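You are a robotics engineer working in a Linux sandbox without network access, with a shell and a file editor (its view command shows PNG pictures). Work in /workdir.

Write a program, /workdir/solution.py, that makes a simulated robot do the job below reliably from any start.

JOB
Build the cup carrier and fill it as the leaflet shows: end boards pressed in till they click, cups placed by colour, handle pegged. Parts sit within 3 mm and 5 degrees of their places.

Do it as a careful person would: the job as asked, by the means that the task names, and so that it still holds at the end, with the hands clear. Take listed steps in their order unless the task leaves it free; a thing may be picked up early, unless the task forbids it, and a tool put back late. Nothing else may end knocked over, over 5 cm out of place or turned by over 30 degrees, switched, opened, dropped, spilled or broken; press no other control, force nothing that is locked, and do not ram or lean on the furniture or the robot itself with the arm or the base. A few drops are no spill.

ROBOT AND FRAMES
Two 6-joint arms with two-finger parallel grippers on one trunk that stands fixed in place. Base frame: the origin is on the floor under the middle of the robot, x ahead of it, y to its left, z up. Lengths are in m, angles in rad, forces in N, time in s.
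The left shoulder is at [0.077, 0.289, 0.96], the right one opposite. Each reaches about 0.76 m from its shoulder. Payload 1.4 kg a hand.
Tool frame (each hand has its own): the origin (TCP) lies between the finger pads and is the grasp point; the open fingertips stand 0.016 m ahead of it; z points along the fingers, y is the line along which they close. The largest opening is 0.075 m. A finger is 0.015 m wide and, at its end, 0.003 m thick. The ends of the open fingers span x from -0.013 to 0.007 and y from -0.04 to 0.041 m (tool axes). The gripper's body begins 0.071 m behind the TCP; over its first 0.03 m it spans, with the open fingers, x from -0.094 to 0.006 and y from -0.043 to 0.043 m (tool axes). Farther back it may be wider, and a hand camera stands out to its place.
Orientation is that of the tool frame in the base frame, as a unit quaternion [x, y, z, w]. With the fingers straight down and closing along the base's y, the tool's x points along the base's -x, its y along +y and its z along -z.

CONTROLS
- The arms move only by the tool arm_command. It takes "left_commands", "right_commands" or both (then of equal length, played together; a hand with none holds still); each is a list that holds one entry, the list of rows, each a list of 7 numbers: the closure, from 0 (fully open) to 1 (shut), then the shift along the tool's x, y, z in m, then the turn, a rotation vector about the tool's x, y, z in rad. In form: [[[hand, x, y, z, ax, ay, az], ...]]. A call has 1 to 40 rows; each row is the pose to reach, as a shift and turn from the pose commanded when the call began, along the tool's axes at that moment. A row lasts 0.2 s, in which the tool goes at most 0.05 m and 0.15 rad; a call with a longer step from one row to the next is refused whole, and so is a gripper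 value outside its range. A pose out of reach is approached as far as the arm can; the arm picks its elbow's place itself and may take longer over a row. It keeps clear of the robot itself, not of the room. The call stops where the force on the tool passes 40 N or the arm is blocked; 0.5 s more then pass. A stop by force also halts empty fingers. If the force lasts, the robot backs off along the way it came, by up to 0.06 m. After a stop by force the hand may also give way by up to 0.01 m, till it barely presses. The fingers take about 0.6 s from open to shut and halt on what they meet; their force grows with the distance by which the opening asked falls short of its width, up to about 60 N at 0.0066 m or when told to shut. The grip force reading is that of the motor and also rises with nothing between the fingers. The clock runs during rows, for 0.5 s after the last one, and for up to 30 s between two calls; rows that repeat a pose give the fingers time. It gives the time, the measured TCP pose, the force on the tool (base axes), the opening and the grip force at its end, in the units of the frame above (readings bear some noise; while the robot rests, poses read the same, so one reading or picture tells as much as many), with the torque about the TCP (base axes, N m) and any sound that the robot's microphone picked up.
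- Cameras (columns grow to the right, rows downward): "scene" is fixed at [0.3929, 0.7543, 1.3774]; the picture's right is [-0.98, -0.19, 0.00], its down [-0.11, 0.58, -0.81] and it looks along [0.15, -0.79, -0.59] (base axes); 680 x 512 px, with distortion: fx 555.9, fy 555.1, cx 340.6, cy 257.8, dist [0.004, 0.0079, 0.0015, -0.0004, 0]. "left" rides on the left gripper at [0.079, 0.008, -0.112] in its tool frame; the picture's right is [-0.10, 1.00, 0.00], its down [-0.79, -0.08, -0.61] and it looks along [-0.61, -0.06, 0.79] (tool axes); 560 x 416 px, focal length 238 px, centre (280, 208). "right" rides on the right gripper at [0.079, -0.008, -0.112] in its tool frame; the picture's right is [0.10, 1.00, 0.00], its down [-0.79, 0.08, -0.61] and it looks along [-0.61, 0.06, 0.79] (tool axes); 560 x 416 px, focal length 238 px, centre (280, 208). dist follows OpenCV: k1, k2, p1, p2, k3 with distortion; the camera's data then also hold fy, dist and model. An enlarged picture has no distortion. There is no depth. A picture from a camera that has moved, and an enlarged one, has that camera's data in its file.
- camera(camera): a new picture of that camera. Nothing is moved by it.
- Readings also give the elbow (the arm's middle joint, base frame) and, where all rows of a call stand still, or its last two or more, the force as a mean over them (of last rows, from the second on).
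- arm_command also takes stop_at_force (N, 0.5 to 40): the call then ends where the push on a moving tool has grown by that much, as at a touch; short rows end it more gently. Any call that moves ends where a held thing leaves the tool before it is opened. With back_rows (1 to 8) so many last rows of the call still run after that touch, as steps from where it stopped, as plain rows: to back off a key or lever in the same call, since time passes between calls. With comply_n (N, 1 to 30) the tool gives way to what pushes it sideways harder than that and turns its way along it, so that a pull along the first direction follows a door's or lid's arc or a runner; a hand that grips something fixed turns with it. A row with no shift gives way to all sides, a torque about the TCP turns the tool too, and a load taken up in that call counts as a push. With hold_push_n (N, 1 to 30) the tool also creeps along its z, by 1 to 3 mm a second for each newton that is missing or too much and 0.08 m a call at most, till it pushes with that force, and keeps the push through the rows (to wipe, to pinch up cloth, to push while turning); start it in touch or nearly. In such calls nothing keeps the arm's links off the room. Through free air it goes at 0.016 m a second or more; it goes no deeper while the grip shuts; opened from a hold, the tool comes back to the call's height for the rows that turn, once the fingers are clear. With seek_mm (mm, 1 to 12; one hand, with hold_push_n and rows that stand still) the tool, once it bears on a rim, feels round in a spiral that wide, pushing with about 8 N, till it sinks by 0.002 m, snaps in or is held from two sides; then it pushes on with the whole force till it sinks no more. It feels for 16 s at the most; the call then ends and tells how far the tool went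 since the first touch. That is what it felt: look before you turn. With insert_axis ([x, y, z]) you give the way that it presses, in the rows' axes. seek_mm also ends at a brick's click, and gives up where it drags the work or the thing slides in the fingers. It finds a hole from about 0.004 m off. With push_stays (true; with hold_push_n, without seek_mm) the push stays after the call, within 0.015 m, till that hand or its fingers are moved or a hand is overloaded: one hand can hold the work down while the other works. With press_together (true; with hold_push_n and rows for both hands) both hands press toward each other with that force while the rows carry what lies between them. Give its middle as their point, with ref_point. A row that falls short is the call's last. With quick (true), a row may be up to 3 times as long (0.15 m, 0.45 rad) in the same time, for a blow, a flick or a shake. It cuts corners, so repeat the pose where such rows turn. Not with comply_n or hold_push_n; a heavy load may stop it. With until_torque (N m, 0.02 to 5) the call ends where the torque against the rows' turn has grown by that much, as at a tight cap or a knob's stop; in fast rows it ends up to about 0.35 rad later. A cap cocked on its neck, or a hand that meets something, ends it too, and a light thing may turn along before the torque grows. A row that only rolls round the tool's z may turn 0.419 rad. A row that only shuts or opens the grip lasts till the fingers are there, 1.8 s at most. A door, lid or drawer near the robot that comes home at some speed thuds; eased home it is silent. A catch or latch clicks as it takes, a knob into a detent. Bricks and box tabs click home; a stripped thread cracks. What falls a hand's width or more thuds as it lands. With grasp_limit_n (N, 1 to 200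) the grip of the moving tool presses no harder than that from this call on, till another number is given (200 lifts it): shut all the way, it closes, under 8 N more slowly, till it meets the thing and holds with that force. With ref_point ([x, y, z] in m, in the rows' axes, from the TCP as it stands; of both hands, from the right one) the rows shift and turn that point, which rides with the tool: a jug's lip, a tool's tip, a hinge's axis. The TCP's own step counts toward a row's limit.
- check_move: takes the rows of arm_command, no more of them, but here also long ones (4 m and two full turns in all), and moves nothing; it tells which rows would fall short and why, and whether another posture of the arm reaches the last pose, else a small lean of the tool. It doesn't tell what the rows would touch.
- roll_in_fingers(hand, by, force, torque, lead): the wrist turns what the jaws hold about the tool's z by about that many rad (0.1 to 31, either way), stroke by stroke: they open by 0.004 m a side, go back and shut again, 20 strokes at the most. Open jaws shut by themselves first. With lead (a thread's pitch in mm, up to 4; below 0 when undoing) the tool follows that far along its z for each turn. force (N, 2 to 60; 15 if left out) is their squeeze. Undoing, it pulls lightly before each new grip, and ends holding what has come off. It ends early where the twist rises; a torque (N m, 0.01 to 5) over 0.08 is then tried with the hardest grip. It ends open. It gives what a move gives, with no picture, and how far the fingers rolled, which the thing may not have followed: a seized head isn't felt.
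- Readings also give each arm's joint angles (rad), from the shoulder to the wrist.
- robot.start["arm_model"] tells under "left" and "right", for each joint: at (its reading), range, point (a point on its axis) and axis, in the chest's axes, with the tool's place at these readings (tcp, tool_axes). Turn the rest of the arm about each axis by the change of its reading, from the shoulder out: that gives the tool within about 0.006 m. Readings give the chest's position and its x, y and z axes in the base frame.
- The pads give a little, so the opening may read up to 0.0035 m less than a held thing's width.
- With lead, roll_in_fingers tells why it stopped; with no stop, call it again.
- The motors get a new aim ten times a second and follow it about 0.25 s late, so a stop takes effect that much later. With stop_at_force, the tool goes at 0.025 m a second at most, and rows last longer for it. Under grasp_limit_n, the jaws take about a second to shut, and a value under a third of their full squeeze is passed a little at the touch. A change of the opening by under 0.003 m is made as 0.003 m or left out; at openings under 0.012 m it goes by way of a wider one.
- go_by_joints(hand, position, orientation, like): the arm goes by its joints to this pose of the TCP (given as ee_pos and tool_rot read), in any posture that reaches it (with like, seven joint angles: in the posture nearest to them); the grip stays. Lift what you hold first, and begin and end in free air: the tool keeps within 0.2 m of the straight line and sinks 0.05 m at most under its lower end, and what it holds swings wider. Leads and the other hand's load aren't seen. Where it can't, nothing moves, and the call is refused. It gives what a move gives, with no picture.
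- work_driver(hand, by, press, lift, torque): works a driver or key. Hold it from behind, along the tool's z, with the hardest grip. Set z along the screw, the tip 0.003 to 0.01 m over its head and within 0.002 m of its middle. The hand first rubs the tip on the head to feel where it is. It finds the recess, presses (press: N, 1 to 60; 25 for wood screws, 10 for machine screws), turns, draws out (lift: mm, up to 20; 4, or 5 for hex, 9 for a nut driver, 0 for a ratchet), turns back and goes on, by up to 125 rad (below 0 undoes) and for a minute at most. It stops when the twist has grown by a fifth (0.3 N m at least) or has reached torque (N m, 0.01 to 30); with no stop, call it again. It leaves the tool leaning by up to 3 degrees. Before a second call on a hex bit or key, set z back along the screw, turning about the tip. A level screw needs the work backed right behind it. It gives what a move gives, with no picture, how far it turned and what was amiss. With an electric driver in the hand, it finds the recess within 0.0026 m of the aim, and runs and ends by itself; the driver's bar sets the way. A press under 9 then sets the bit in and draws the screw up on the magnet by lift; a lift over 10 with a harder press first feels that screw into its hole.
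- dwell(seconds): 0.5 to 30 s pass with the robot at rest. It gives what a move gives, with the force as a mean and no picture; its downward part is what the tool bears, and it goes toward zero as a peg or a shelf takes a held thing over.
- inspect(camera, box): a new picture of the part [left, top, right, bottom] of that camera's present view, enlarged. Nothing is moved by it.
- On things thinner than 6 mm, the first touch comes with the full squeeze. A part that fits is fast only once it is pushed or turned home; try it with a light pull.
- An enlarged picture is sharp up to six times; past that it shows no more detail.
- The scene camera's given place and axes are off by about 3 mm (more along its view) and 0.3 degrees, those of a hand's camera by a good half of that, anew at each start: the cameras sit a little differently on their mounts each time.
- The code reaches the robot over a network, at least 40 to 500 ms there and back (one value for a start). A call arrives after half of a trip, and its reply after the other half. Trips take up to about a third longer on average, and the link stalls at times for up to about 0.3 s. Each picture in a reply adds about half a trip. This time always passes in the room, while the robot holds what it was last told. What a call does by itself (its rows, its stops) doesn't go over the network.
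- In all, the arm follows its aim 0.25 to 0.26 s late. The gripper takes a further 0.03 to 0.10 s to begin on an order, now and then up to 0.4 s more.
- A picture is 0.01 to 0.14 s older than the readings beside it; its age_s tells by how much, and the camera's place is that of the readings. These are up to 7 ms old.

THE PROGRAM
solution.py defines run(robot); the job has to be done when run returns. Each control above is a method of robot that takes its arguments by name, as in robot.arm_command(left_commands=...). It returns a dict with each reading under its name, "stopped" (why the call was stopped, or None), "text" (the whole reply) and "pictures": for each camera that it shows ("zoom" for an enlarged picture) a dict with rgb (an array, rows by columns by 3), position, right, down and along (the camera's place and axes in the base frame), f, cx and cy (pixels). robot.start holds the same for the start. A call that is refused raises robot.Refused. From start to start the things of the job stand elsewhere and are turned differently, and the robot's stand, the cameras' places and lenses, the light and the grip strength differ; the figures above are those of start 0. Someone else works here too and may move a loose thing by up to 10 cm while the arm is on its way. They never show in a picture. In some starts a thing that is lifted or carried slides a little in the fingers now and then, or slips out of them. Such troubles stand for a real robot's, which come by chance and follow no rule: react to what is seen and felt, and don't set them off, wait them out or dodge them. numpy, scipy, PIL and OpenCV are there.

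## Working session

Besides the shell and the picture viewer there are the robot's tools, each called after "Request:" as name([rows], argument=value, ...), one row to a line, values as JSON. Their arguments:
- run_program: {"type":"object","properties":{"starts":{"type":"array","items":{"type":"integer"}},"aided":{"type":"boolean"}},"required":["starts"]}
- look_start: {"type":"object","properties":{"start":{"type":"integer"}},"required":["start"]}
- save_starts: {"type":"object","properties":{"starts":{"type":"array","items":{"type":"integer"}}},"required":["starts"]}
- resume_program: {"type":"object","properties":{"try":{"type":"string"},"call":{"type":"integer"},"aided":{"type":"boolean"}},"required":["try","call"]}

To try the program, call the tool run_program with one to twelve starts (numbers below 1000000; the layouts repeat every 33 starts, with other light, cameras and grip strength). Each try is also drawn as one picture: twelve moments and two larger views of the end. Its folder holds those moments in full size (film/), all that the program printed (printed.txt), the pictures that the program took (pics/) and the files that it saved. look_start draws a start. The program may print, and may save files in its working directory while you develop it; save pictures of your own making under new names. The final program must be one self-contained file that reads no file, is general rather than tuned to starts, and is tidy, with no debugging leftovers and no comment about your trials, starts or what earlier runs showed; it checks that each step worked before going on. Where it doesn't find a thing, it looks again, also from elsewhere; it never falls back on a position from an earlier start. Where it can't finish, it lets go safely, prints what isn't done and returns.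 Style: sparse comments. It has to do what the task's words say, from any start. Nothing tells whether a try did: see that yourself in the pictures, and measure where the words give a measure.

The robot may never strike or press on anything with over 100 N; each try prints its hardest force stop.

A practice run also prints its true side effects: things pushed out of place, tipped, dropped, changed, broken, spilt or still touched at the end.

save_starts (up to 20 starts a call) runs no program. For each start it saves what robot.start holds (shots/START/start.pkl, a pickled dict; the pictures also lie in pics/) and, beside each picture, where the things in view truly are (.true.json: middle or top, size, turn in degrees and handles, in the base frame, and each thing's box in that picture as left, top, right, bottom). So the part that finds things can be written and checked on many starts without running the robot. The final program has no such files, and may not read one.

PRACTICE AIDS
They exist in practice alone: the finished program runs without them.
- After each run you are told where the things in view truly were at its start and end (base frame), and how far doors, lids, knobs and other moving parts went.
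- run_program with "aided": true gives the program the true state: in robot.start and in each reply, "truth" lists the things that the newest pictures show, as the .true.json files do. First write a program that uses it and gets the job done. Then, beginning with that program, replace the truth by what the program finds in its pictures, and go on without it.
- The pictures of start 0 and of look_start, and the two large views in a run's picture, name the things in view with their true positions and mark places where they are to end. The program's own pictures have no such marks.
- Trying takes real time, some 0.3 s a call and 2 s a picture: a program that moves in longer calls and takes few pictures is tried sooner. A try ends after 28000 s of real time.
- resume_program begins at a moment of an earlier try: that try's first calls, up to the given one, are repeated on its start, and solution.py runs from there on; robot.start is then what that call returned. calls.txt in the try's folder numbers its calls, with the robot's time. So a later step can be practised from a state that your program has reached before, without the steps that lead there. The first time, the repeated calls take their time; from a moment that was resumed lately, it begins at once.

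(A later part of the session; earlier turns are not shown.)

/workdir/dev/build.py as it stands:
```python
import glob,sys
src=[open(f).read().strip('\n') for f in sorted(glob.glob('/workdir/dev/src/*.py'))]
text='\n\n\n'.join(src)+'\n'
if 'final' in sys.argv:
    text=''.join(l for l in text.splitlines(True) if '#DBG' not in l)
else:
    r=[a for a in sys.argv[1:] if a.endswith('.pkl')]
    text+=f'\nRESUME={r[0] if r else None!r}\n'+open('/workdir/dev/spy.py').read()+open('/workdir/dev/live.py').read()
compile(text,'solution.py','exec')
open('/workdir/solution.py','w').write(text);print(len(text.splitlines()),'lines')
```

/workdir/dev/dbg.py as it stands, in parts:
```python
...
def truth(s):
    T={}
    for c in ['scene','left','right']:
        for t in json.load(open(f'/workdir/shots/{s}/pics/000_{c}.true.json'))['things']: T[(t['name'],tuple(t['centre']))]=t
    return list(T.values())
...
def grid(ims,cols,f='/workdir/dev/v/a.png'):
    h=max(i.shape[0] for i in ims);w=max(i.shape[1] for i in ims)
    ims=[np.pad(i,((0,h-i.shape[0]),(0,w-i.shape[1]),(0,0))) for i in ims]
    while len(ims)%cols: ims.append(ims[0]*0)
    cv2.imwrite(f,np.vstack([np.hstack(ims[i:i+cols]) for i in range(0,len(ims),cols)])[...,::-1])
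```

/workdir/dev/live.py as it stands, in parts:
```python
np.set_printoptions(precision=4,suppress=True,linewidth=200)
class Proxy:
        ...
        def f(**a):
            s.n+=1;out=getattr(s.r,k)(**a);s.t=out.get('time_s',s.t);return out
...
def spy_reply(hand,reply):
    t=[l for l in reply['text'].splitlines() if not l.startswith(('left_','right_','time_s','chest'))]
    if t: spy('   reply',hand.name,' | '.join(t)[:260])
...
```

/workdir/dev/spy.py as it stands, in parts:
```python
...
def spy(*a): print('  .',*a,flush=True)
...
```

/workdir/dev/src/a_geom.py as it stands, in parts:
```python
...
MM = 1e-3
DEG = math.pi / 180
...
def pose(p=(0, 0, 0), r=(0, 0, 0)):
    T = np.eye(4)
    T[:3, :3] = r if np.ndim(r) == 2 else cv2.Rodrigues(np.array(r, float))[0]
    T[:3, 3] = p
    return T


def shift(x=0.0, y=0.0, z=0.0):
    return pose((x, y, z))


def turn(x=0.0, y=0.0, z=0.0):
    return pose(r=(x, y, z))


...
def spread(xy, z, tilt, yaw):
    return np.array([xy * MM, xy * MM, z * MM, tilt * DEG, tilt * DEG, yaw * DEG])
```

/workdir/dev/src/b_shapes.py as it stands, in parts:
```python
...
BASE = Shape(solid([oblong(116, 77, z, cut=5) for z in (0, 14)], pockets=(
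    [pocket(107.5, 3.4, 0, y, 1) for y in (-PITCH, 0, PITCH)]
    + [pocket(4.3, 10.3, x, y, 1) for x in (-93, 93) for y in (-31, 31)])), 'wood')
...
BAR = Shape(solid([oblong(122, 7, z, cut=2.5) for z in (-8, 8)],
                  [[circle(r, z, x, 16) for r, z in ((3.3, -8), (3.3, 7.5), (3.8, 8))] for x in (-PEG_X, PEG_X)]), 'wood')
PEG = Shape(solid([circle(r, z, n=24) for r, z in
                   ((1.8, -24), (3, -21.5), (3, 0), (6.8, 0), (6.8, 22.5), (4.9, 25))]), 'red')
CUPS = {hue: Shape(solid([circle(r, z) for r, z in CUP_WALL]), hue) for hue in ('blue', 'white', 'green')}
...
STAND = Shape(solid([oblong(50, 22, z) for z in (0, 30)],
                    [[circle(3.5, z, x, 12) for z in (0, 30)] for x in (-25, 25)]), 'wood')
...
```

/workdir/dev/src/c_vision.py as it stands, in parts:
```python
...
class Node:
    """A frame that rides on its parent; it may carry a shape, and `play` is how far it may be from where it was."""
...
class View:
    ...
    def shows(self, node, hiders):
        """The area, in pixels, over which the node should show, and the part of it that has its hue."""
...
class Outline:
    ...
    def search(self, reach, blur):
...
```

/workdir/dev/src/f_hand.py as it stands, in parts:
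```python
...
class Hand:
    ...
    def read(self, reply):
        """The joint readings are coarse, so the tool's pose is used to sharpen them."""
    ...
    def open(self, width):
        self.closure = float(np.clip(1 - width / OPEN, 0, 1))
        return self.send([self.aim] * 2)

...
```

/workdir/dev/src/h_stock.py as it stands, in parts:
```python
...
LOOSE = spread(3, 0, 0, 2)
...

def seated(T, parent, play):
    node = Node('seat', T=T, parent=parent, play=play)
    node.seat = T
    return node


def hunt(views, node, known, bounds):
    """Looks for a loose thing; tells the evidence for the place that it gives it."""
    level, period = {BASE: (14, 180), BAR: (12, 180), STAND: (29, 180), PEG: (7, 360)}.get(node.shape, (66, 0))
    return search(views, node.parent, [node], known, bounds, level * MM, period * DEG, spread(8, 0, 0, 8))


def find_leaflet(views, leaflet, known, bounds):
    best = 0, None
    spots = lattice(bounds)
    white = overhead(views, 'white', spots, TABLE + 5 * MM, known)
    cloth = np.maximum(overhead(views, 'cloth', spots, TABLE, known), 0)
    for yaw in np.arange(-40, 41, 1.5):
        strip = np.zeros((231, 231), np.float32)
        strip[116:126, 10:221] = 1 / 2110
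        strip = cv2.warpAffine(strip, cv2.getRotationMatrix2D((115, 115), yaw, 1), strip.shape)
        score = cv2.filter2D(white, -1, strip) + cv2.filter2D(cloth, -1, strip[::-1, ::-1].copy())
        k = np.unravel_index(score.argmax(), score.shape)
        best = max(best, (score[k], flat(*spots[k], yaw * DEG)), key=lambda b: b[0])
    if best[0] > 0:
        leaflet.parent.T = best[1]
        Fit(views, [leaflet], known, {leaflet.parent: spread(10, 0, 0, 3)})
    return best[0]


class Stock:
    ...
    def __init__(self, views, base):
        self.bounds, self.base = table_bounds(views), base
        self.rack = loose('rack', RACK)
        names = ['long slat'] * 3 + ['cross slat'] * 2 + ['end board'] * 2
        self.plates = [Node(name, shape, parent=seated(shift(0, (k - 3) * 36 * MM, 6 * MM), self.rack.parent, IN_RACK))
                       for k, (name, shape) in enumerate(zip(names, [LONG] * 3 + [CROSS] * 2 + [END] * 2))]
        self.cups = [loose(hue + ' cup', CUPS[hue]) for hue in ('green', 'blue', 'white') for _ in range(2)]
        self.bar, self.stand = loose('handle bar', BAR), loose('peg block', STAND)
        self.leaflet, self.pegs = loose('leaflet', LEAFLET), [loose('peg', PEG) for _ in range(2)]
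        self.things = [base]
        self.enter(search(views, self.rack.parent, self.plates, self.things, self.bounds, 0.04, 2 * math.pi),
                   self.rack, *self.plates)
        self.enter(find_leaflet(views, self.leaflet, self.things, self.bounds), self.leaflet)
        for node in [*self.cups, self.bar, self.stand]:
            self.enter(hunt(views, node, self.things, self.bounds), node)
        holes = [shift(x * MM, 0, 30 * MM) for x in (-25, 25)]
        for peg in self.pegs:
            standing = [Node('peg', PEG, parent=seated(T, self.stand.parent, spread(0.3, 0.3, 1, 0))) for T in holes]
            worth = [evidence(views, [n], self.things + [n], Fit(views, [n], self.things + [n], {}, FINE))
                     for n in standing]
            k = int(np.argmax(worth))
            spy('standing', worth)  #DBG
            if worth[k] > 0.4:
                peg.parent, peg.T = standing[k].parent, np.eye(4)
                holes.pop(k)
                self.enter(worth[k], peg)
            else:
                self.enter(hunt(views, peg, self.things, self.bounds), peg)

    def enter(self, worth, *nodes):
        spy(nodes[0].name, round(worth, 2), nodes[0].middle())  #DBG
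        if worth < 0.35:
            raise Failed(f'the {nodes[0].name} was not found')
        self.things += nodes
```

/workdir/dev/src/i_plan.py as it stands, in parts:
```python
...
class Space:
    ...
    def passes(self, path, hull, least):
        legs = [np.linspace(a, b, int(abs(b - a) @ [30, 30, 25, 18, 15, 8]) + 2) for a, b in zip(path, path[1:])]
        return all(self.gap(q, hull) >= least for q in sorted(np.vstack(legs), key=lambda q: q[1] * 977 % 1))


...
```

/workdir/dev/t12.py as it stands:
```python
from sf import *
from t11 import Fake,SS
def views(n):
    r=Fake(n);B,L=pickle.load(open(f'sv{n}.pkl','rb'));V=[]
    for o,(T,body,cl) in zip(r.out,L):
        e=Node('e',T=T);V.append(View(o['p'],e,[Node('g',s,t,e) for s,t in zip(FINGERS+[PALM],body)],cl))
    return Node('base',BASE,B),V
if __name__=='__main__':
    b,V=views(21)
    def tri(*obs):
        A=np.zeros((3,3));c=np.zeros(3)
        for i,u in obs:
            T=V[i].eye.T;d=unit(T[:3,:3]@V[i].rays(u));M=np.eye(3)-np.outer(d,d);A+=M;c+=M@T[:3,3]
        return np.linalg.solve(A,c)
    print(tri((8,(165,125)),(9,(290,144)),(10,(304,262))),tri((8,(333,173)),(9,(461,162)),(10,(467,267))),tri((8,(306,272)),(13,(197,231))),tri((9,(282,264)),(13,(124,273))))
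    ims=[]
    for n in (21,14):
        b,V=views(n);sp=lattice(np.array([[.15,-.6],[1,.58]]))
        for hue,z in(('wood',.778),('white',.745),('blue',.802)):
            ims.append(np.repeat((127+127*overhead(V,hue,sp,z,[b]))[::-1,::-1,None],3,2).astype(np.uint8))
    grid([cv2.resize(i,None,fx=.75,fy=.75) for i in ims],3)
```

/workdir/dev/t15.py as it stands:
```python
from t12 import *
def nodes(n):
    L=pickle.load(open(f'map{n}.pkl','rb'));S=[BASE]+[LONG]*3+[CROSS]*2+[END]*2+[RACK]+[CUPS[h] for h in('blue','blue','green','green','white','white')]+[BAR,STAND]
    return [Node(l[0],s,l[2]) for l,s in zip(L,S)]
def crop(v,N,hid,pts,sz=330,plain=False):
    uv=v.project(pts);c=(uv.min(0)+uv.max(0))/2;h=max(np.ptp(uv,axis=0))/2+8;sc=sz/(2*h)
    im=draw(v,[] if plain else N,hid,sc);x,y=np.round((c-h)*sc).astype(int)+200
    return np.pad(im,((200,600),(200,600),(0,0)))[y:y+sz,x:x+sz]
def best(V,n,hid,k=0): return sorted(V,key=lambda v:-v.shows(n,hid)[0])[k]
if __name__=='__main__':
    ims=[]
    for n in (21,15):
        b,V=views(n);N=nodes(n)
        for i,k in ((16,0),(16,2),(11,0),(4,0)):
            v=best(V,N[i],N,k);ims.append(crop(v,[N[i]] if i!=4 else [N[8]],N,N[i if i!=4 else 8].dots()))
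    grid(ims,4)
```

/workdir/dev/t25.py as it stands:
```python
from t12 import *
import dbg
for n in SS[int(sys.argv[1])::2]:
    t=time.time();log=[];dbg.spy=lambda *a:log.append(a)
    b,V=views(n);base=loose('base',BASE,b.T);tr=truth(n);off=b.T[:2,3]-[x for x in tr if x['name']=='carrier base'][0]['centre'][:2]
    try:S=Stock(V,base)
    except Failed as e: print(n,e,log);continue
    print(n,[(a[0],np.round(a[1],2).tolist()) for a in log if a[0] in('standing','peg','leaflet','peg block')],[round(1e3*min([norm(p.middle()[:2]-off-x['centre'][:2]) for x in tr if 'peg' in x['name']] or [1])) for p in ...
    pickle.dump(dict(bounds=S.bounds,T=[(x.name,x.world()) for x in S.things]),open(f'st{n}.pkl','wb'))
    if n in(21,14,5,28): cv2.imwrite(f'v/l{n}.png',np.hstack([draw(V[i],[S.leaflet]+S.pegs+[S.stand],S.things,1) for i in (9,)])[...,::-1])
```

View /workdir/dev/v/a.png

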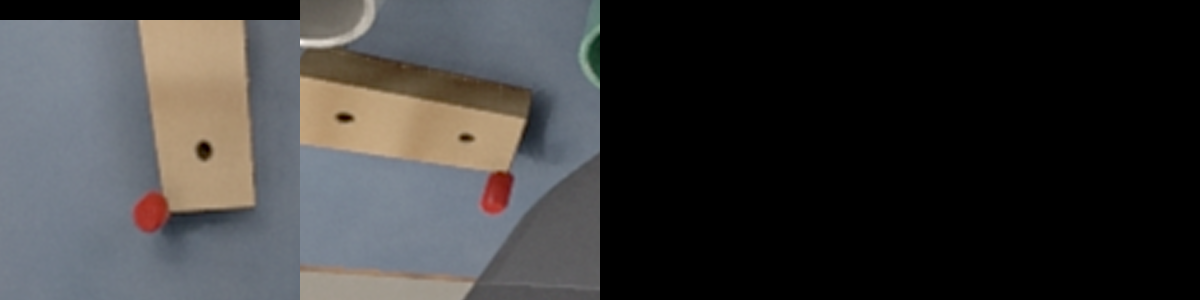

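View /workdir/runs/016_start1/look0046.jpg

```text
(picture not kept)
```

```bash
cd /workdir/dev; cat > t27.py <<'EOF'
from t15 import *
ims=[]
for n in (3,5,12,16):
    b,V=views(n);tr=truth(n);off=b.T[:2,3]-[x for x in tr if x['name']=='carrier base'][0]['centre'][:2]
    c=np.array([t['centre'] for t in tr if 'peg' in t['name'] and t['centre'][2]>.75][0])+[*off,0]
    pg=Node('p',PEG,pose(c))
    P=c+np.array(list(itertools.product((-.04,.04),(-.04,.04),(-.02,.02))))
    for v in sorted(V,key=lambda v:-v.shows(pg,[])[0])[:3]: ims.append(crop(v,[],[],P,200,True))
grid(ims,6)
EOF
python t27.py
```

```text
(no output)
```

View /workdir/dev/v/a.png

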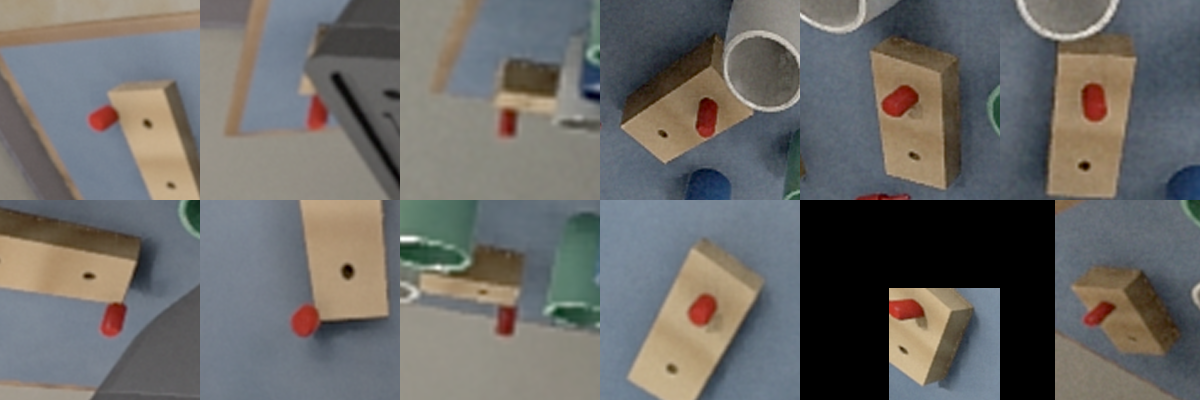

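```bash
cd /workdir/dev; python - <<'EOF'
s=open('src/h_stock.py').read()
a=s.index("LYING = ");b=s.index("def seated")
s=s[:a]+'''
# The ways in which a thing may rest: its pose over its foot, the level that shows best (mm), its period in yaw.
RESTS = {BASE: [(shift(), 14, 180)], BAR: [(shift(z=8 * MM), 12, 180)], STAND: [(shift(), 29, 180)],
         PEG: [(shift(z=6.8 * MM) @ turn(y=math.pi / 2), 7, 360), (shift(z=30 * MM), 48, 0)],
         **{shape: [(shift(), 66, 0)] for shape in CUPS.values()}}


def loose(name, shape, T=None):
    return Node(name, shape, RESTS.get(shape, [[None]])[0][0], Node('foot', T=T, play=LOOSE))


'''+s[b:]
a=s.index("    level, period = {BASE");b=s.index("def find_leaflet")
s=s[:a]+'''    found = []
    for node.T, level, period in RESTS[node.shape]:
        worth = search(views, node.parent, [node], known, bounds, level * MM, period * DEG, spread(8, 0, 0, 8))
        found.append((worth, node.T, node.parent.T))
    worth, node.T, node.parent.T = max(found, key=lambda f: f[0])
    return worth


'''+s[b:]
a=s.index("        for node in [*self.cups, self.bar");b=s.index("    def enter")
s=s[:a]+'''        for node in [*self.cups, self.bar, self.stand, *self.pegs]:
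            self.enter(hunt(views, node, self.things, self.bounds), node)

'''+s[b:]
open('src/h_stock.py','w').write(s)
s=open('src/i_plan.py').read()
s=s.replace("sorted(np.vstack(legs), key","sorted(np.vstack([path[0], *legs]), key")
open('src/i_plan.py','w').write(s)
s=open('live.py').read()
s=s.replace("'time_s','chest')","'time_s','chest','left joints','right joints')")
s=s.replace("np.set_printoptions(","np.set_printoptions(legacy='1.25',")
open('live.py','w').write(s)
EOF
export OMP_NUM_THREADS=1; sed -i 's/^    if n in(21.*//' t25.py; python t25.py 0 > o0 & python t25.py 1 > o1; wait; cat o0 o1 | cut -c1-250; python build.py
```

```text
1 [('leaflet', 1.9600000381469727), ('peg block', 0.77), ('peg', 0.69), ('peg', 0.61)] [5, 6] 14
3 [('leaflet', 1.7699999809265137), ('peg block', 0.73), ('peg', 0.63), ('peg', 0.38)] [7, 24] 14
12 [('leaflet', 1.8899999856948853), ('peg block', 0.84), ('peg', 0.77), ('peg', 0.65)] [7, 8] 15
15 [('leaflet', 1.9600000381469727), ('peg block', 0.82), ('peg', 0.79), ('peg', 0.78)] [1, 2] 14
21 [('leaflet', 1.690000057220459), ('peg block', 0.83), ('peg', 0.75), ('peg', 0.73)] [8, 7] 14
0 [('leaflet', 1.8899999856948853), ('peg block', 0.81), ('peg', 0.71), ('peg', 0.53)] [3, 3] 14
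5 [('leaflet', 1.9500000476837158), ('peg block', 0.85), ('peg', 0.78), ('peg', 0.61)] [7, 7] 14
14 [('leaflet', 1.8799999952316284), ('peg block', 0.83), ('peg', 0.7), ('peg', 0.7)] [2, 4] 14
16 the peg was not found [('rack', np.float64(0.7), array([0.5479, 0.2807, 0.74  ])), ('leaflet', np.float32(1.63), array([ 0.8238, -0.0954,  0.8625])), ('green cup', np.float64(0.8), array([ 0.3416, -0.1973,  0.766 ])), ('green cup', np.float64(0.79
28 [('leaflet', 1.8700000047683716), ('peg block', 0.82), ('peg', 0.8), ('peg', 0.7)] [7, 9] 14
1458 lines
```

Request:
run_program(starts=[12,14,1])

```text
start 12: the program ran to its end; ended at 243 s after 157 calls; force stops 0; side effects: none; picture: runs/017_start12/film.png
truly, at the start (base frame, m): carrier base middle [0.421, -0.002, 0.737], turned 97.0 degrees; long slat middle [0.424, 0.287, 0.761], turned 7.0 degrees; long slat middle [0.428, 0.251, 0.761], turned 7.0 degrees; long slat middle [0.432, 0.215, 0.761], turned 7.0 degrees; cross slat middle [0.415, 0.358, 0.757], turned -83.0 degrees; cross slat middle [0.419, 0.323, 0.757], turned -83.0 degrees; tall tea cup middle [0.273, -0.196, 0.766], turned 102.0 degrees; tall tea cup middle [0.376, -0.262, 0.766], turned -148.0 degrees; tall tea cup middle [0.251, -0.276, 0.766], turned 5.0 degrees; tall tea cup middle [0.503, -0.203, 0.766], turned -6.0 degrees; tall tea cup middle [0.392, -0.179, 0.766], turned -83.0 degrees; tall tea cup middle [0.559, -0.311, 0.766], turned -34.0 degrees; handle bar middle [0.561, 0.037, 0.738], turned 84.0 degrees; handle peg middle [0.439, -0.369, 0.737], turned -45.0 degrees; handle peg middle [0.342, -0.395, 0.761], turned 107.0 degrees; end board middle [0.406, 0.43, 0.805], turned -83.0 degrees
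truly, at the end (base frame, m): carrier base middle [0.419, -0.002, 0.737], turned 97.0 degrees; long slat middle [0.361, -0.009, 0.761], turned -83.0 degrees; long slat middle [0.422, -0.001, 0.761], turned -83.0 degrees; long slat middle [0.485, 0.007, 0.768], turned -82.0 degrees; cross slat middle [0.415, 0.358, 0.757], turned -83.0 degrees; cross slat middle [0.421, 0.03, 0.786], turned -83.0 degrees; tall tea cup middle [0.273, -0.196, 0.766], turned 102.0 degrees; tall tea cup middle [0.376, -0.262, 0.766], turned -148.0 degrees; tall tea cup middle [0.251, -0.276, 0.766], turned 5.0 degrees; tall tea cup middle [0.503, -0.203, 0.766], turned -6.0 degrees; tall tea cup middle [0.392, -0.179, 0.766], turned -83.0 degrees; tall tea cup middle [0.559, -0.311, 0.766], turned -34.0 degrees; handle bar middle [0.561, 0.037, 0.738], turned 84.0 degrees; handle peg middle [0.439, -0.369, 0.737], turned -45.0 degrees; handle peg middle [0.342, -0.395, 0.761], turned 107.0 degrees; end board middle [0.406, 0.43, 0.805], turned -83.0 degrees
EXC Failed('the cross slat is out of reach')

start 14: the program ran to its end; ended at 516 s after 313 calls; force stops 0; side effects: none; picture: runs/017_start14/film.png
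truly, at the start (base frame, m): carrier base middle [0.365, 0.032, 0.737], turned -45.0 degrees; long slat middle [0.336, 0.288, 0.761], turned 3.0 degrees; long slat middle [0.338, 0.252, 0.761], turned 3.0 degrees; long slat middle [0.339, 0.216, 0.761], turned 3.0 degrees; cross slat middle [0.332, 0.36, 0.757], turned -87.0 degrees; cross slat middle [0.334, 0.324, 0.757], turned -87.0 degrees; tall tea cup middle [0.317, -0.166, 0.766], turned -15.0 degrees; tall tea cup middle [0.33, -0.239, 0.766], turned -92.0 degrees; tall tea cup middle [0.238, -0.181, 0.766], turned 62.0 degrees; tall tea cup middle [0.465, -0.147, 0.766], turned 2.0 degrees; tall tea cup middle [0.395, -0.157, 0.766], turned -13.0 degrees; tall tea cup middle [0.471, -0.237, 0.766], turned 4.0 degrees; handle bar middle [0.623, -0.246, 0.738], turned 68.0 degrees; handle peg middle [0.297, -0.383, 0.737], turned -13.0 degrees; handle peg middle [0.485, -0.362, 0.737], turned 43.0 degrees; end board middle [0.329, 0.432, 0.805], turned -87.0 degrees
truly, at the end (base frame, m): carrier base middle [0.366, 0.031, 0.737], turned -45.0 degrees; long slat middle [0.322, -0.012, 0.761], turned -45.0 degrees; long slat middle [0.366, 0.031, 0.761], turned -45.0 degrees; long slat middle [0.41, 0.075, 0.761], turned -45.0 degrees; cross slat middle [0.344, 0.054, 0.765], turned 135.0 degrees; cross slat middle [0.389, 0.01, 0.765], turned -45.0 degrees; tall tea cup middle [0.317, -0.166, 0.766], turned -15.0 degrees; tall tea cup middle [0.379, -0.282, 0.766], turned -110.0 degrees; tall tea cup middle [0.238, -0.181, 0.766], turned 62.0 degrees; tall tea cup middle [0.465, -0.147, 0.766], turned 2.0 degrees; tall tea cup middle [0.395, -0.157, 0.766], turned -13.0 degrees; tall tea cup middle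 [0.389, -0.029, 0.78], turned 138.0 degrees; handle bar middle [0.623, -0.246, 0.738], turned 68.0 degrees; handle peg middle [0.297, -0.383, 0.737], turned -13.0 degrees; end board middle [0.3, 0.097, 0.806], turned 135.0 degrees; end board middle [0.432, -0.034, 0.806], turned 135.0 degrees
EXC Failed('the green cup was missed')

start 1: the program ran to its end; ended at 317 s after 179 calls; force stops 0; side effects: cc short1 is still touched; picture: runs/017_start1/film.png
truly, at the start (base frame, m): carrier base middle [0.449, -0.005, 0.737], turned 9.0 degrees; long slat middle [0.536, 0.221, 0.761], turned -21.0 degrees; long slat middle [0.523, 0.188, 0.761], turned -21.0 degrees; long slat middle [0.51, 0.154, 0.761], turned -21.0 degrees; cross slat middle [0.562, 0.289, 0.757], turned -111.0 degrees; cross slat middle [0.549, 0.255, 0.757], turned -111.0 degrees; tall tea cup middle [0.388, -0.175, 0.766], turned 101.0 degrees; tall tea cup middle [0.407, -0.3, 0.766], turned -160.0 degrees; tall tea cup middle [0.363, -0.426, 0.766], turned 133.0 degrees; tall tea cup middle [0.469, -0.153, 0.766], turned -124.0 degrees; tall tea cup middle [0.581, -0.162, 0.766], turned -103.0 degrees; tall tea cup middle [0.524, -0.273, 0.766], turned -42.0 degrees; handle bar middle [0.631, -0.345, 0.738], turned -85.0 degrees; handle peg middle [0.405, -0.5, 0.737], turned 46.0 degrees; handle peg middle [0.457, -0.372, 0.737], turned 55.0 degrees; end board middle [0.588, 0.356, 0.805], turned -111.0 degrees
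truly, at the end (base frame, m): carrier base middle [0.449, -0.005, 0.737], turned 9.0 degrees; long slat middle [0.459, -0.067, 0.761], turned 9.0 degrees; long slat middle [0.449, -0.006, 0.761], turned 9.0 degrees; long slat middle [0.439, 0.056, 0.761], turned 9.0 degrees; cross slat middle [0.562, 0.289, 0.757], turned -111.0 degrees; cross slat middle [0.416, -0.001, 0.793], turned -171.0 degrees; tall tea cup middle [0.388, -0.175, 0.766], turned 101.0 degrees; tall tea cup middle [0.407, -0.3, 0.766], turned -160.0 degrees; tall tea cup middle [0.363, -0.426, 0.766], turned 133.0 degrees; tall tea cup middle [0.469, -0.153, 0.766], turned -124.0 degrees; tall tea cup middle [0.581, -0.162, 0.766], turned -103.0 degrees; tall tea cup middle [0.524, -0.273, 0.766], turned -42.0 degrees; handle bar middle [0.631, -0.345, 0.738], turned -85.0 degrees; handle peg middle [0.405, -0.5, 0.737], turned 46.0 degrees; handle peg middle [0.457, -0.372, 0.737], turned 55.0 degrees; end board middle [0.588, 0.356, 0.805], turned -111.0 degrees
EXC Failed('the cross slat does not go in')
```

```bash
cd /workdir/runs
awk '$1>=150' 017_start14/log.txt | grep -v -e ' look ' -e travel | cut -c1-170 | tail -n 95
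```

```text
189 250s    part [0.88, 0.8] [-0.1 -0.2  0.2 -0.2  0.2 -0. ] grip [-3.6 -1.3  2.4 -0.4  0.3 -0. ]
193 254s    part [0.88, 0.77] [-0.1 -0.2  0.2  0.4  0.1  0.1] grip [-31.2   0.1  14.2   0.4  -0.3 -89.9]
193 254s checkpoint
193 254s PLAN cross slat left 12.3 [ 39.8   0.   47.    0.  180.    0. ] 0.004980939325135721 0.003939732259597392 [ 0.9296  0.6134  1.8003  0.7445  1.5618 -1.4333]
196 261s hover 0.86 [-1.1 -0.5  1.8 -1.4  0.3  0. ]
198 264s at [-1.5 -0.4 -2.2 -0.1 -0.3  0. ]
199 266s shut 0.007 [-1.2 -0.3 -1.6 -0.3 -0.2  0.1]
200 268s lifted 0.007 [0.1 0.6 0.4]
201 277s watch (1.5984101685514622, 2295) [-0.1868  0.262  -0.1289]
203 277s    part [0.84, 0.85] [-0.5 -3.1 65.4 -0.3 -0.2  0.4] grip [-0.4 -1.3  1.4 -0.4  0.2 -0.1]
204 279s    above [ 0.  -0.2 48.1 -0.2  0.1  0. ]
206 279s    part [0.86, 0.85] [-0.2 -1.6 46.3 -0.4  0.   0.1] grip [-0.2 -1.3  2.1 -0.5  0.1 -0.2]
207 282s    in [-0.2  0.1 32.4  0.1 -0.1  0.1] [ 0.  -0.6  0.4]
208 283s    above [ 0.8  0.6 26.7  0.2 -0.1 -0. ]
210 283s    part [0.85, 0.86] [ 0.1  0.7 26.8  0.1  0.4 -0.1] grip [-0.1 -1.5  2.2 -0.5  0.5 -0.1]
211 285s    in [-0.8  0.4 11.3  0.2  0.2  0.1] [0.  0.  0.4]
212 286s    down [-0.2  0.6  1.   0.2  0.2  0. ] [ 0.6 -0.2 -0.5]
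213 288s    pressed [ 0.8 -0.4 -1.1 -0.1  0.1 -0.2] [-0.4 -1.6  7.7]
216 290s    part [0.88, 0.88] [ 0.3 -0.3 -0.4  0.2  0.3 -0.1] grip [ 0.3 -1.4  2.3 -0.5  0.4 -0.1]
220 293s    part [0.87, 0.88] [ 0.3 -0.1 -0.2  0.1  0.3 -0.2] grip [31.1  0.3 13.8 -0.2  0.4 89.8]
220 293s checkpoint
220 293s PLAN end board left 2.6 [  -0.    -2.5  119.9 -122.   122.    10.7] 0.022049076088931016 0.03 [ 0.6969  0.2709  2.0076  0.7086  1.5411 -0.0883]
224 312s hover 0.76 [ 1.3 -0.2 -0.4  0.2 -0.4 -0.4]
226 316s at [-1.2 -1.2 -1.1  0.3 -0.4  0. ]
227 318s shut 0.0371 [-0.7 -0.3 -0.2 -0.  -0.3  0.1]
228 320s lifted 0.0371 [ 0.5  0.  -1.2]
230 332s watch (1.6816070593080923, 2249) [-0.172   0.2759 -0.1545]
233 335s    part [0.83, 0.79] [ 0.7 -1.6 67.4 -0.3  0.9  0.3] grip [-0.  -1.1  0.2 -0.7 -0.2 -0.1]
234 337s    above [-0.5 -0.8 47.8 -0.1  0.2 -0. ]
236 337s    part [0.82, 0.8] [-1.  -0.4 48.1 -0.1  0.2 -0.2] grip [ 0.5 -1.3 -0.2 -0.7 -0.4 -0. ]
237 339s    in [-0.1 -0.5 31.1 -0.3  0.2 -0.3] [0.3 0.4 0.9]
238 340s    above [ 0.6 -0.7 26.4 -0.1 -0.1 -0. ]
240 340s    part [0.84, 0.8] [ 0.2 -0.8 25.8 -0.4  0.1  0.2] grip [-0.5 -1.2  0.9 -0.8  0.1 -0.2]
241 343s    in [-0.5 -0.2 10.8 -0.2  0.  -0.1] [ 0.4 -0.3 -0.3]
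242 344s    down [ 0.  -0.3  1.2 -0.3  0.2 -0.2] [0.2 0.4 2.6]
243 348s    reply left heard: snap
243 348s    pressed [-0.9 -6.6 -6.1 -1.1  0.3 -0.2] [ 0.9  1.3 30.5]
246 352s    part [0.82, 0.81] [-0.4 -0.6 -0.7 -0.6 -0.1 -0.1] grip [-0.6 -1.1  0.7 -0.3  1.  -0.1]
250 356s    part [0.84, 0.81] [-0.4 -0.4 -0.6 -0.4  0.1  0. ] grip [93.4 -0.4  5.4 -0.5 -0.2 90. ]
250 356s checkpoint
250 356s PLAN end board left 2.5 [  -0.    -2.8  120.3 -116.4  116.4   20.5] 0.03 0.03 [ 0.7246  0.807   1.1756  0.8302  1.5309 -0.0618]
253 366s hover 0.79 [ 0.5  0.3 -1.2 -0.  -0.3 -1.2]
255 370s at [-0.7 -0.7  0.1  0.1 -0.2  0.1]
256 372s shut 0.0371 [-0.4  0.1  1.   0.  -0.2  0.1]
257 374s lifted 0.0371 [-1.4 -0.2 -2.3]
259 391s watch (1.7318485800439327, 1723) [ 0.0417  0.2651 -0.1098]
262 398s    part [0.78, 0.82] [-1.7 -6.2 63.8 -0.9  0.6  0.5] grip [-0.3 -1.3 -2.  -0.3 -0.4 -0.2]
263 400s    above [-1.1  0.5 47.1  0.1  0.2 -0. ]
265 400s    part [0.8, 0.82] [ 0.3 -0.1 47.  -0.   0.1 -0.2] grip [-0.1 -1.3 -2.3 -0.4 -0.5 -0.2]
266 402s    in [ 0.8  0.2 31.2  0.1  0.1 -0.2] [-0.2  0.  -0.5]
267 403s    above [ 0.9 -1.  25.6 -0.3  0.1 -0.2]
269 403s    part [0.79, 0.81] [ 0.4 -1.1 25.5 -0.5  0.1 -0. ] grip [-0.5 -1.3 -2.1 -0.3 -0.2 -0.3]
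270 405s    in [ 0.6  0.6 12.6  0.1  0.1  0. ] [ 1.7 -0.7  0.4]
271 407s    down [0.4 0.2 1.1 0.2 0.2 0. ] [-1.5  1.7  0.7]
272 411s    reply left heard: snap
272 411s    pressed [ -0.2  -8.1 -11.9  -1.5   0.2  -0. ] [-1.1  0.  32.9]
275 414s    part [0.78, 0.81] [-0.  -0.8 -0.3 -0.5 -0.2  0.2] grip [-0.4 -1.2 -2.6 -0.2  0.7 -0.5]
279 419s    part [0.82, 0.8] [-0.6 -1.1 -0.2 -0.6  0.3  0.2] grip [-91.9  -0.6   5.8  -0.7  -0.2  90.2]
279 419s checkpoint
279 419s PLAN blue cup right 2.4 [ -2.2   0.   72.    0.  180.    0. ] 0.02975233965560936 0.013186877297806824 [ 0.7717  0.6797  1.557   0.8889  1.5215 -1.5502]
283 441s hover 0.75 [-1.1  1.9 -2.8 -0.3 -0.6 -0.4]
285 444s at [ 1.2  0.8 -0.8  0.1  0.2 -0.3]
286 446s shut 0.048 [ 1.5  1.3  1.7  0.2  0.2 -0.2]
287 449s lifted 0.048 [ 1.2  1.4 -1.2]
290 466s watch (2.0602582291311227, 597) [-0.0714 -0.2536 -0.1211]
293 475s    part [0.57, 0.57] [ 0.6  1.  65.7  0.3  0.6  0.3] grip [-0.8 -0.3 -1.3  0.1  0.4  0. ]
294 477s    above [ 1.6  0.6 47.1  0.2 -0.   0.1]
296 477s    part [0.57, 0.54] [ 0.3  0.2 48.2 -0.1 -0.1 -0.1] grip [-0.5 -0.3 -1.8  0.2  0.3  0. ]
297 480s    in [ 0.9 -0.8 31.9  0.1 -0.1 -0. ] [ 0.7 -0.9 -0.4]
298 482s    down [-0.6 -2.9 17.6 -0.6  0.7  0.1] [-3.4  0.9  9.3]
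299 484s    pressed [-0.5 -3.3 17.7 -0.8  0.8  0. ] [-2.8  0.2  8. ]
302 484s    part [0.58, 0.59] [ 0.5 -4.5 18.6 -0.8  0.6  0.2] grip [-0.4 -0.4 -2.   0.4  0.2  0. ]
306 488s    part [0.45, 0.44] [ 1.9 -2.9 -0.1  1.3  3.2 -0. ] grip [-60.1  28.1  13.9   1.3   3.2  -0. ]
306 488s checkpoint
306 488s PLAN green cup right 2.5 [ -2.2   0.   72.    0.  180.    0. ] 0.028574375243530334 0.013561612711675405 [0.87   0.6901 1.5451 0.8953 1.537  1.6967]
310 508s hover 0.01 [-0.5  2.4  0.1  0.4 -0.8 -0.1]
312 512s at [ 0.9  0.1 -1.1 -0.2  0.1  0.1]
313 516s shut 0.0006 [ 1.9 -0.   1.1 -0.3  0.3 -0.1]
313 516s Traceback (most recent call last):
  File "solution.py", line 1455, in run
    else: _run(PX)
          ~~~~^^^^
  File "solution.py", line 1393, in run
    job.work()
    ~~~~~~~~^^
  File "solution.py", line 1289, in work
    self.next_of(parts)
    ~~~~~~~~~~~~^^^^^^^
  File "solution.py", line 1304, in next_of
    self.take(part, hand, grasp, pick)
    ~~~~~~~~~^^^^^^^^^^^^^^^^^^^^^^^^^
  File "solution.py", line 1329, in take
    raise Failed(f'the {part.name} was missed')
<run_path>.Failed: the green cup was missed
313 516s end 563 90
```

```bash
cd /workdir/runs; awk '$1>=98' 017_start12/log.txt | grep -v -e travel | cut -c1-170 | head -n 36; echo; awk '$1>=110' 017_start1/log.txt | grep -v -e travel | cut -c1-170 | head -n 32
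```

```text
98 167s    above [-1.5 -0.6 10.3 -0.2  0.5  0. ]
100 167s look [1.3, 4.0] [0.74, 0.82] 3 [-0.1 -0.4 -0.1  0.   0.1  0.1] [-0.1 -0.4  0.5 -0.1 -0.  -0. ]
100 167s    part [0.58, 0.85] [-1.2 -1.3 10.8 -0.5  0.3  0.1] grip [ 0.1 -0.9  0.9  0.4  0.2  0.1]
101 169s    in [-1.1  0.6  3.4 -0.1 -0.   0.2] [-0.7 -0.6 -0.4]
102 170s    down [-0.5  0.4  3.9 -0.1 -0.1  0.2] [-1.7  1.8  0. ]
103 172s    pressed [-0.4  0.1 -0.   0.  -0.2  0.1] [ 2.7 -2.8  6.3]
106 173s look [1.3, 4.0] [0.74, 0.82] 4 [ 0.5 -0.2  0.7 -0.1  0.1  0.1] [-0.5  0.4 -1.5 -0.   0.1  0. ]
106 173s    part [0.58, 0.82] [-0.2  0.5  1.9  0.8  0.   0.2] grip [ 0.2 -0.7  0.9 -0.2  0.3  0.1]
110 177s look [1.6, 4.0] [0.75, 0.81] 4 [-1.4 -0.3 -1.1 -0.3 -0.1  0. ] [ 0.1 -0.1  0.7 -0.1 -0.1 -0. ]
110 177s    part [0.67, 0.81] [-0.2  0.2  0.4 -0.2  0.1  0.3] grip [   0.2  -62.2    6.4    0.1    0.3 -179.7]
110 177s checkpoint
110 177s PLAN cross slat left 4.5 [ 24.5   0.   38.7   0.  172.    0. ] 0.0079790452692989 0.012616676126467124 [0.5941 0.9194 1.2514 0.8147 1.6515 0.7083]
113 188s look [1.8] [0.74] 27 [ 0.5 -0.6  3.4 -0.4 -0.7  0. ]
113 188s hover 0.82 [ 3.4 -2.9  3.8 -0.9 -1.1  0.5]
115 190s look [1.8] [0.76] 19 [-0.2 -0.  -0.8 -0.5 -0.2  0.1]
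115 190s hover 0.87 [-3.4 -0.6 -3.5 -1.  -0.8  0.2]
117 194s at [-1.9 -1.2 -1.5  0.1 -0.1 -0. ]
118 196s shut 0.0069 [-1.1 -0.7 -0.2 -0.  -0.3  0.1]
119 198s lifted 0.0069 [-0.3 -0.1 -0.5]
120 202s watch (1.6941280854914533, 2111) [-0.0763  0.2506 -0.1245]
123 206s look [1.5, 2.6] [0.79, 0.82] 6 [ 0.1  0.4 -1.4  0.3  0.  -0.2] [-1.3 -0.5 -0.9  0.   0.1  0.2]
123 206s    part [0.85, 0.86] [ 0.7  0.3 63.6 -0.2  0.2  0.2] grip [ 0.3 -0.4  3.3 -0.3 -0.3 -0. ]
124 208s    above [ 1.6  0.1 47.7 -0.3 -0.3  0.2]
126 208s look [1.5, 2.9] [0.8, 0.82] 6 [ 0.5  0.3  0.1 -0.  -0.   0. ] [-0.8 -0.5 -0.4 -0.1  0.3  0. ]
126 208s    part [0.86, 0.87] [ 1.2  1.  48.  -0.2 -0.2  0.2] grip [ 0.1 -0.4  2.9 -0.4 -0.2 -0. ]
127 211s    in [-2.7  4.  40.2  0.5  0.8  0.1] [0.6 1.1 5.1]
128 212s    pushed [-5.1  3.9 36.5  0.3  1.1 -0. ] [0.4 0.6 8. ]
129 214s    above [-4.7  3.5 36.9  0.3  1.  -0. ]
131 214s look [1.5, 3.1] [0.61, 0.74] 18 [-0.   0.1 -1.  -0.   0.1 -0.1] [ 0.6 -0.6  0.3  0.3 -0.2 -0.1]
131 214s    part [0.86, 0.86] [-4.2  3.4 38.5  0.4  3.3  0. ] grip [-1.5 -0.6  3.5 -0.5  2.   0. ]
132 216s    in [ 6.4  2.3 29.3 -0.4 -0.8  0.1] [2.  0.4 7. ]
133 218s    pushed [10.   2.  22.8 -0.4 -1.7  0.2] [1.7 2.1 8.9]
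135 218s look [1.5, 2.9] [0.75, 0.51] 43 [ 0.4 -1.  -2.8  0.2 -1.1  0.5] [-0.5 -0.3  2.7 -0.7  0.3 -0. ]
135 218s    part [0.6, 0.47] [ 6.9  2.  22.4 -0.4 -1.   0.4] grip [ 0.6 -0.8  6.6 -0.6  3.8 -0.3]
137 222s    above [ 7.5  2.5 27.9  0.2 -1.3  0.4]
139 222s look [1.6, 2.9] [0.76, 0.51] 34 [ 1.9 -0.1  3.2 -0.  -0.2  0.1] [-1.4 -0.8  0.1 -0.2  0.4  0. ]

111 213s look [1.5, 2.7] [0.65, 0.83] 33 [ 6.1  0.5  2.5 -0.6 -1.2 -0.2] [ 1.3  0.5  0.3  0.1 -0.3  0.6]
111 213s    part [0.58, 0.83] [-8.8  2.5 27.5  0.2  0.7  0.5] grip [ 2.3  0.4 -2.1  0.3  1.2  0.1]
112 216s    above [-1.4 -0.4 13.4  0.1  0.3  0.1]
114 216s look [1.6, 2.8] [0.62, 0.8] 11 [-0.   0.9 -1.9  0.4 -0.1  0.1] [ 0.1 -0.6  0.9 -0.2 -0.1 -0.1]
114 216s    part [0.56, 0.77] [-1.   0.7 13.6 -0.1  0.1 -0.1] grip [ 2.3  0.3 -0.5  0.2  1.2  0. ]
115 220s    in [-0.9 -1.3  0.4 -0.2  0.  -0.2] [-1.3  0.8  0.5]
116 221s    down [ 0.3 -0.3  0.6 -0.2  0.  -0.1] [ 0.8 -0.3  0. ]
117 223s    pressed [-0.8 -0.2 -0.6 -0.2  0.2 -0.2] [ 1.5 -1.8  7.2]
120 224s look [1.6, 2.8] [0.65, 0.82] 13 [-1.1  1.3 -0.7 -0.1  1.   0.2] [ 0.3  0.1  0.4 -0.  -0.2 -0. ]
120 224s    part [0.55, 0.79] [0.2 0.1 0.7 0.6 0.1 0. ] grip [ 2.9 -0.2  0.5 -0.5  0.2  0.1]
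124 230s look [1.8, 2.8] [0.63, 0.8] 33 [-1.2 -1.6 -1.2  0.3  0.1  0. ] [-0.8  0.  -0.2  0.   0.  -0.2]
124 230s    part [0.42, 0.74] [ 0.3  0.5  2.9  5.1 -0.1 -0.1] grip [  0.3 -61.5   8.9   5.1  -0.1  -0.1]
124 230s checkpoint
124 230s PLAN cross slat left 4.8 [ 28.6   0.   44.1   0.  150.    0. ] 0.012974983518470613 0.01682654025438495 [ 0.6811  0.8447  1.4282  0.509   1.2139 -0.6067]
127 238s look [2.2] [0.72] 7 [ 0.8 -0.9  1.2  0.1  0.1 -0.1]
127 238s hover 0.81 [-1.3 -3.9  0.4 -0.6  0.4 -0.3]
129 242s at [-0.9 -0.4 -0.8 -0.1  0.   0.1]
130 244s shut 0.0072 [-1.3 -0.  -0.5 -0.1 -0.2  0. ]
131 247s lifted 0.0072 [-0.9 -0.8 -0.7]
132 254s watch (1.6445467840452228, 2190) [ 0.0902  0.2211 -0.1646]
135 262s look [1.7, 2.1] [0.78, 0.8] 15 [ 2.7 -1.   2.4  0.3  0.9 -0.2] [ 2.2  0.9  1.1  0.3  0.4 -0.1]
135 262s    part [0.82, 0.74] [ 0.2 -0.2 63.6  0.1  0.5  0.4] grip [-0.6 -0.1  2.9 -0.1 -0.6  0.1]
136 265s    above [-0.2 -0.6 47.8 -0.1  0.1 -0.2]
138 265s look [1.7, 2.2] [0.75, 0.8] 9 [-0.6  0.3 -0.5  0.1 -0.4 -0.2] [-0.  -0.1  0.  -0.3 -0.1  0.3]
138 265s    part [0.84, 0.72] [ 2.1 -0.  47.3 -0.2 -1.9  0.3] grip [-1.3 -0.1  3.7 -0.1 -2.1  0.1]
139 268s    in [-2.  -0.2 30.3 -0.2  0.1  0.3] [-1.8  1.7 -0.7]
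140 270s    above [-1.  -0.6 27.4 -0.2  0.1  0. ]
142 270s look [1.7, 2.3] [0.75, 0.81] 7 [ 0.3  1.  -1.1 -0.1 -0.2  0. ] [-0.3  0.4 -0.2 -0.1  0.1  0.1]
142 270s    part [0.83, 0.77] [-1.4  0.9 28.1 -0.   0.   0.1] grip [-1.5 -0.   3.8 -0.1 -2.   0.1]
143 273s    in [-0.8  0.9 19.7  0.2 -0.2  0.1] [-0.8  2.3  4.8]
144 275s    pushed [-1.6  1.6 19.1  0.2 -0.1  0.2] [ 0.2  0.5 10.5]
146 275s look [1.7, 2.4] [0.72, 0.81] 6 [-0.9 -0.7 -0.9 -0.1  0.1  0.2] [-0.2 -0.  -0.1 -0.   0.1 -0.2]
```

```bash
cd /workdir/runs; python - <<'EOF'
import cv2,numpy as np
I=[cv2.imread(f) for f in ('017_start14/look0302.jpg','017_start12/look0126.jpg','017_start12/look0131.jpg')]
cv2.imwrite('../dev/v/a.png',np.vstack(I))
EOF
```

```text
(no output)
```

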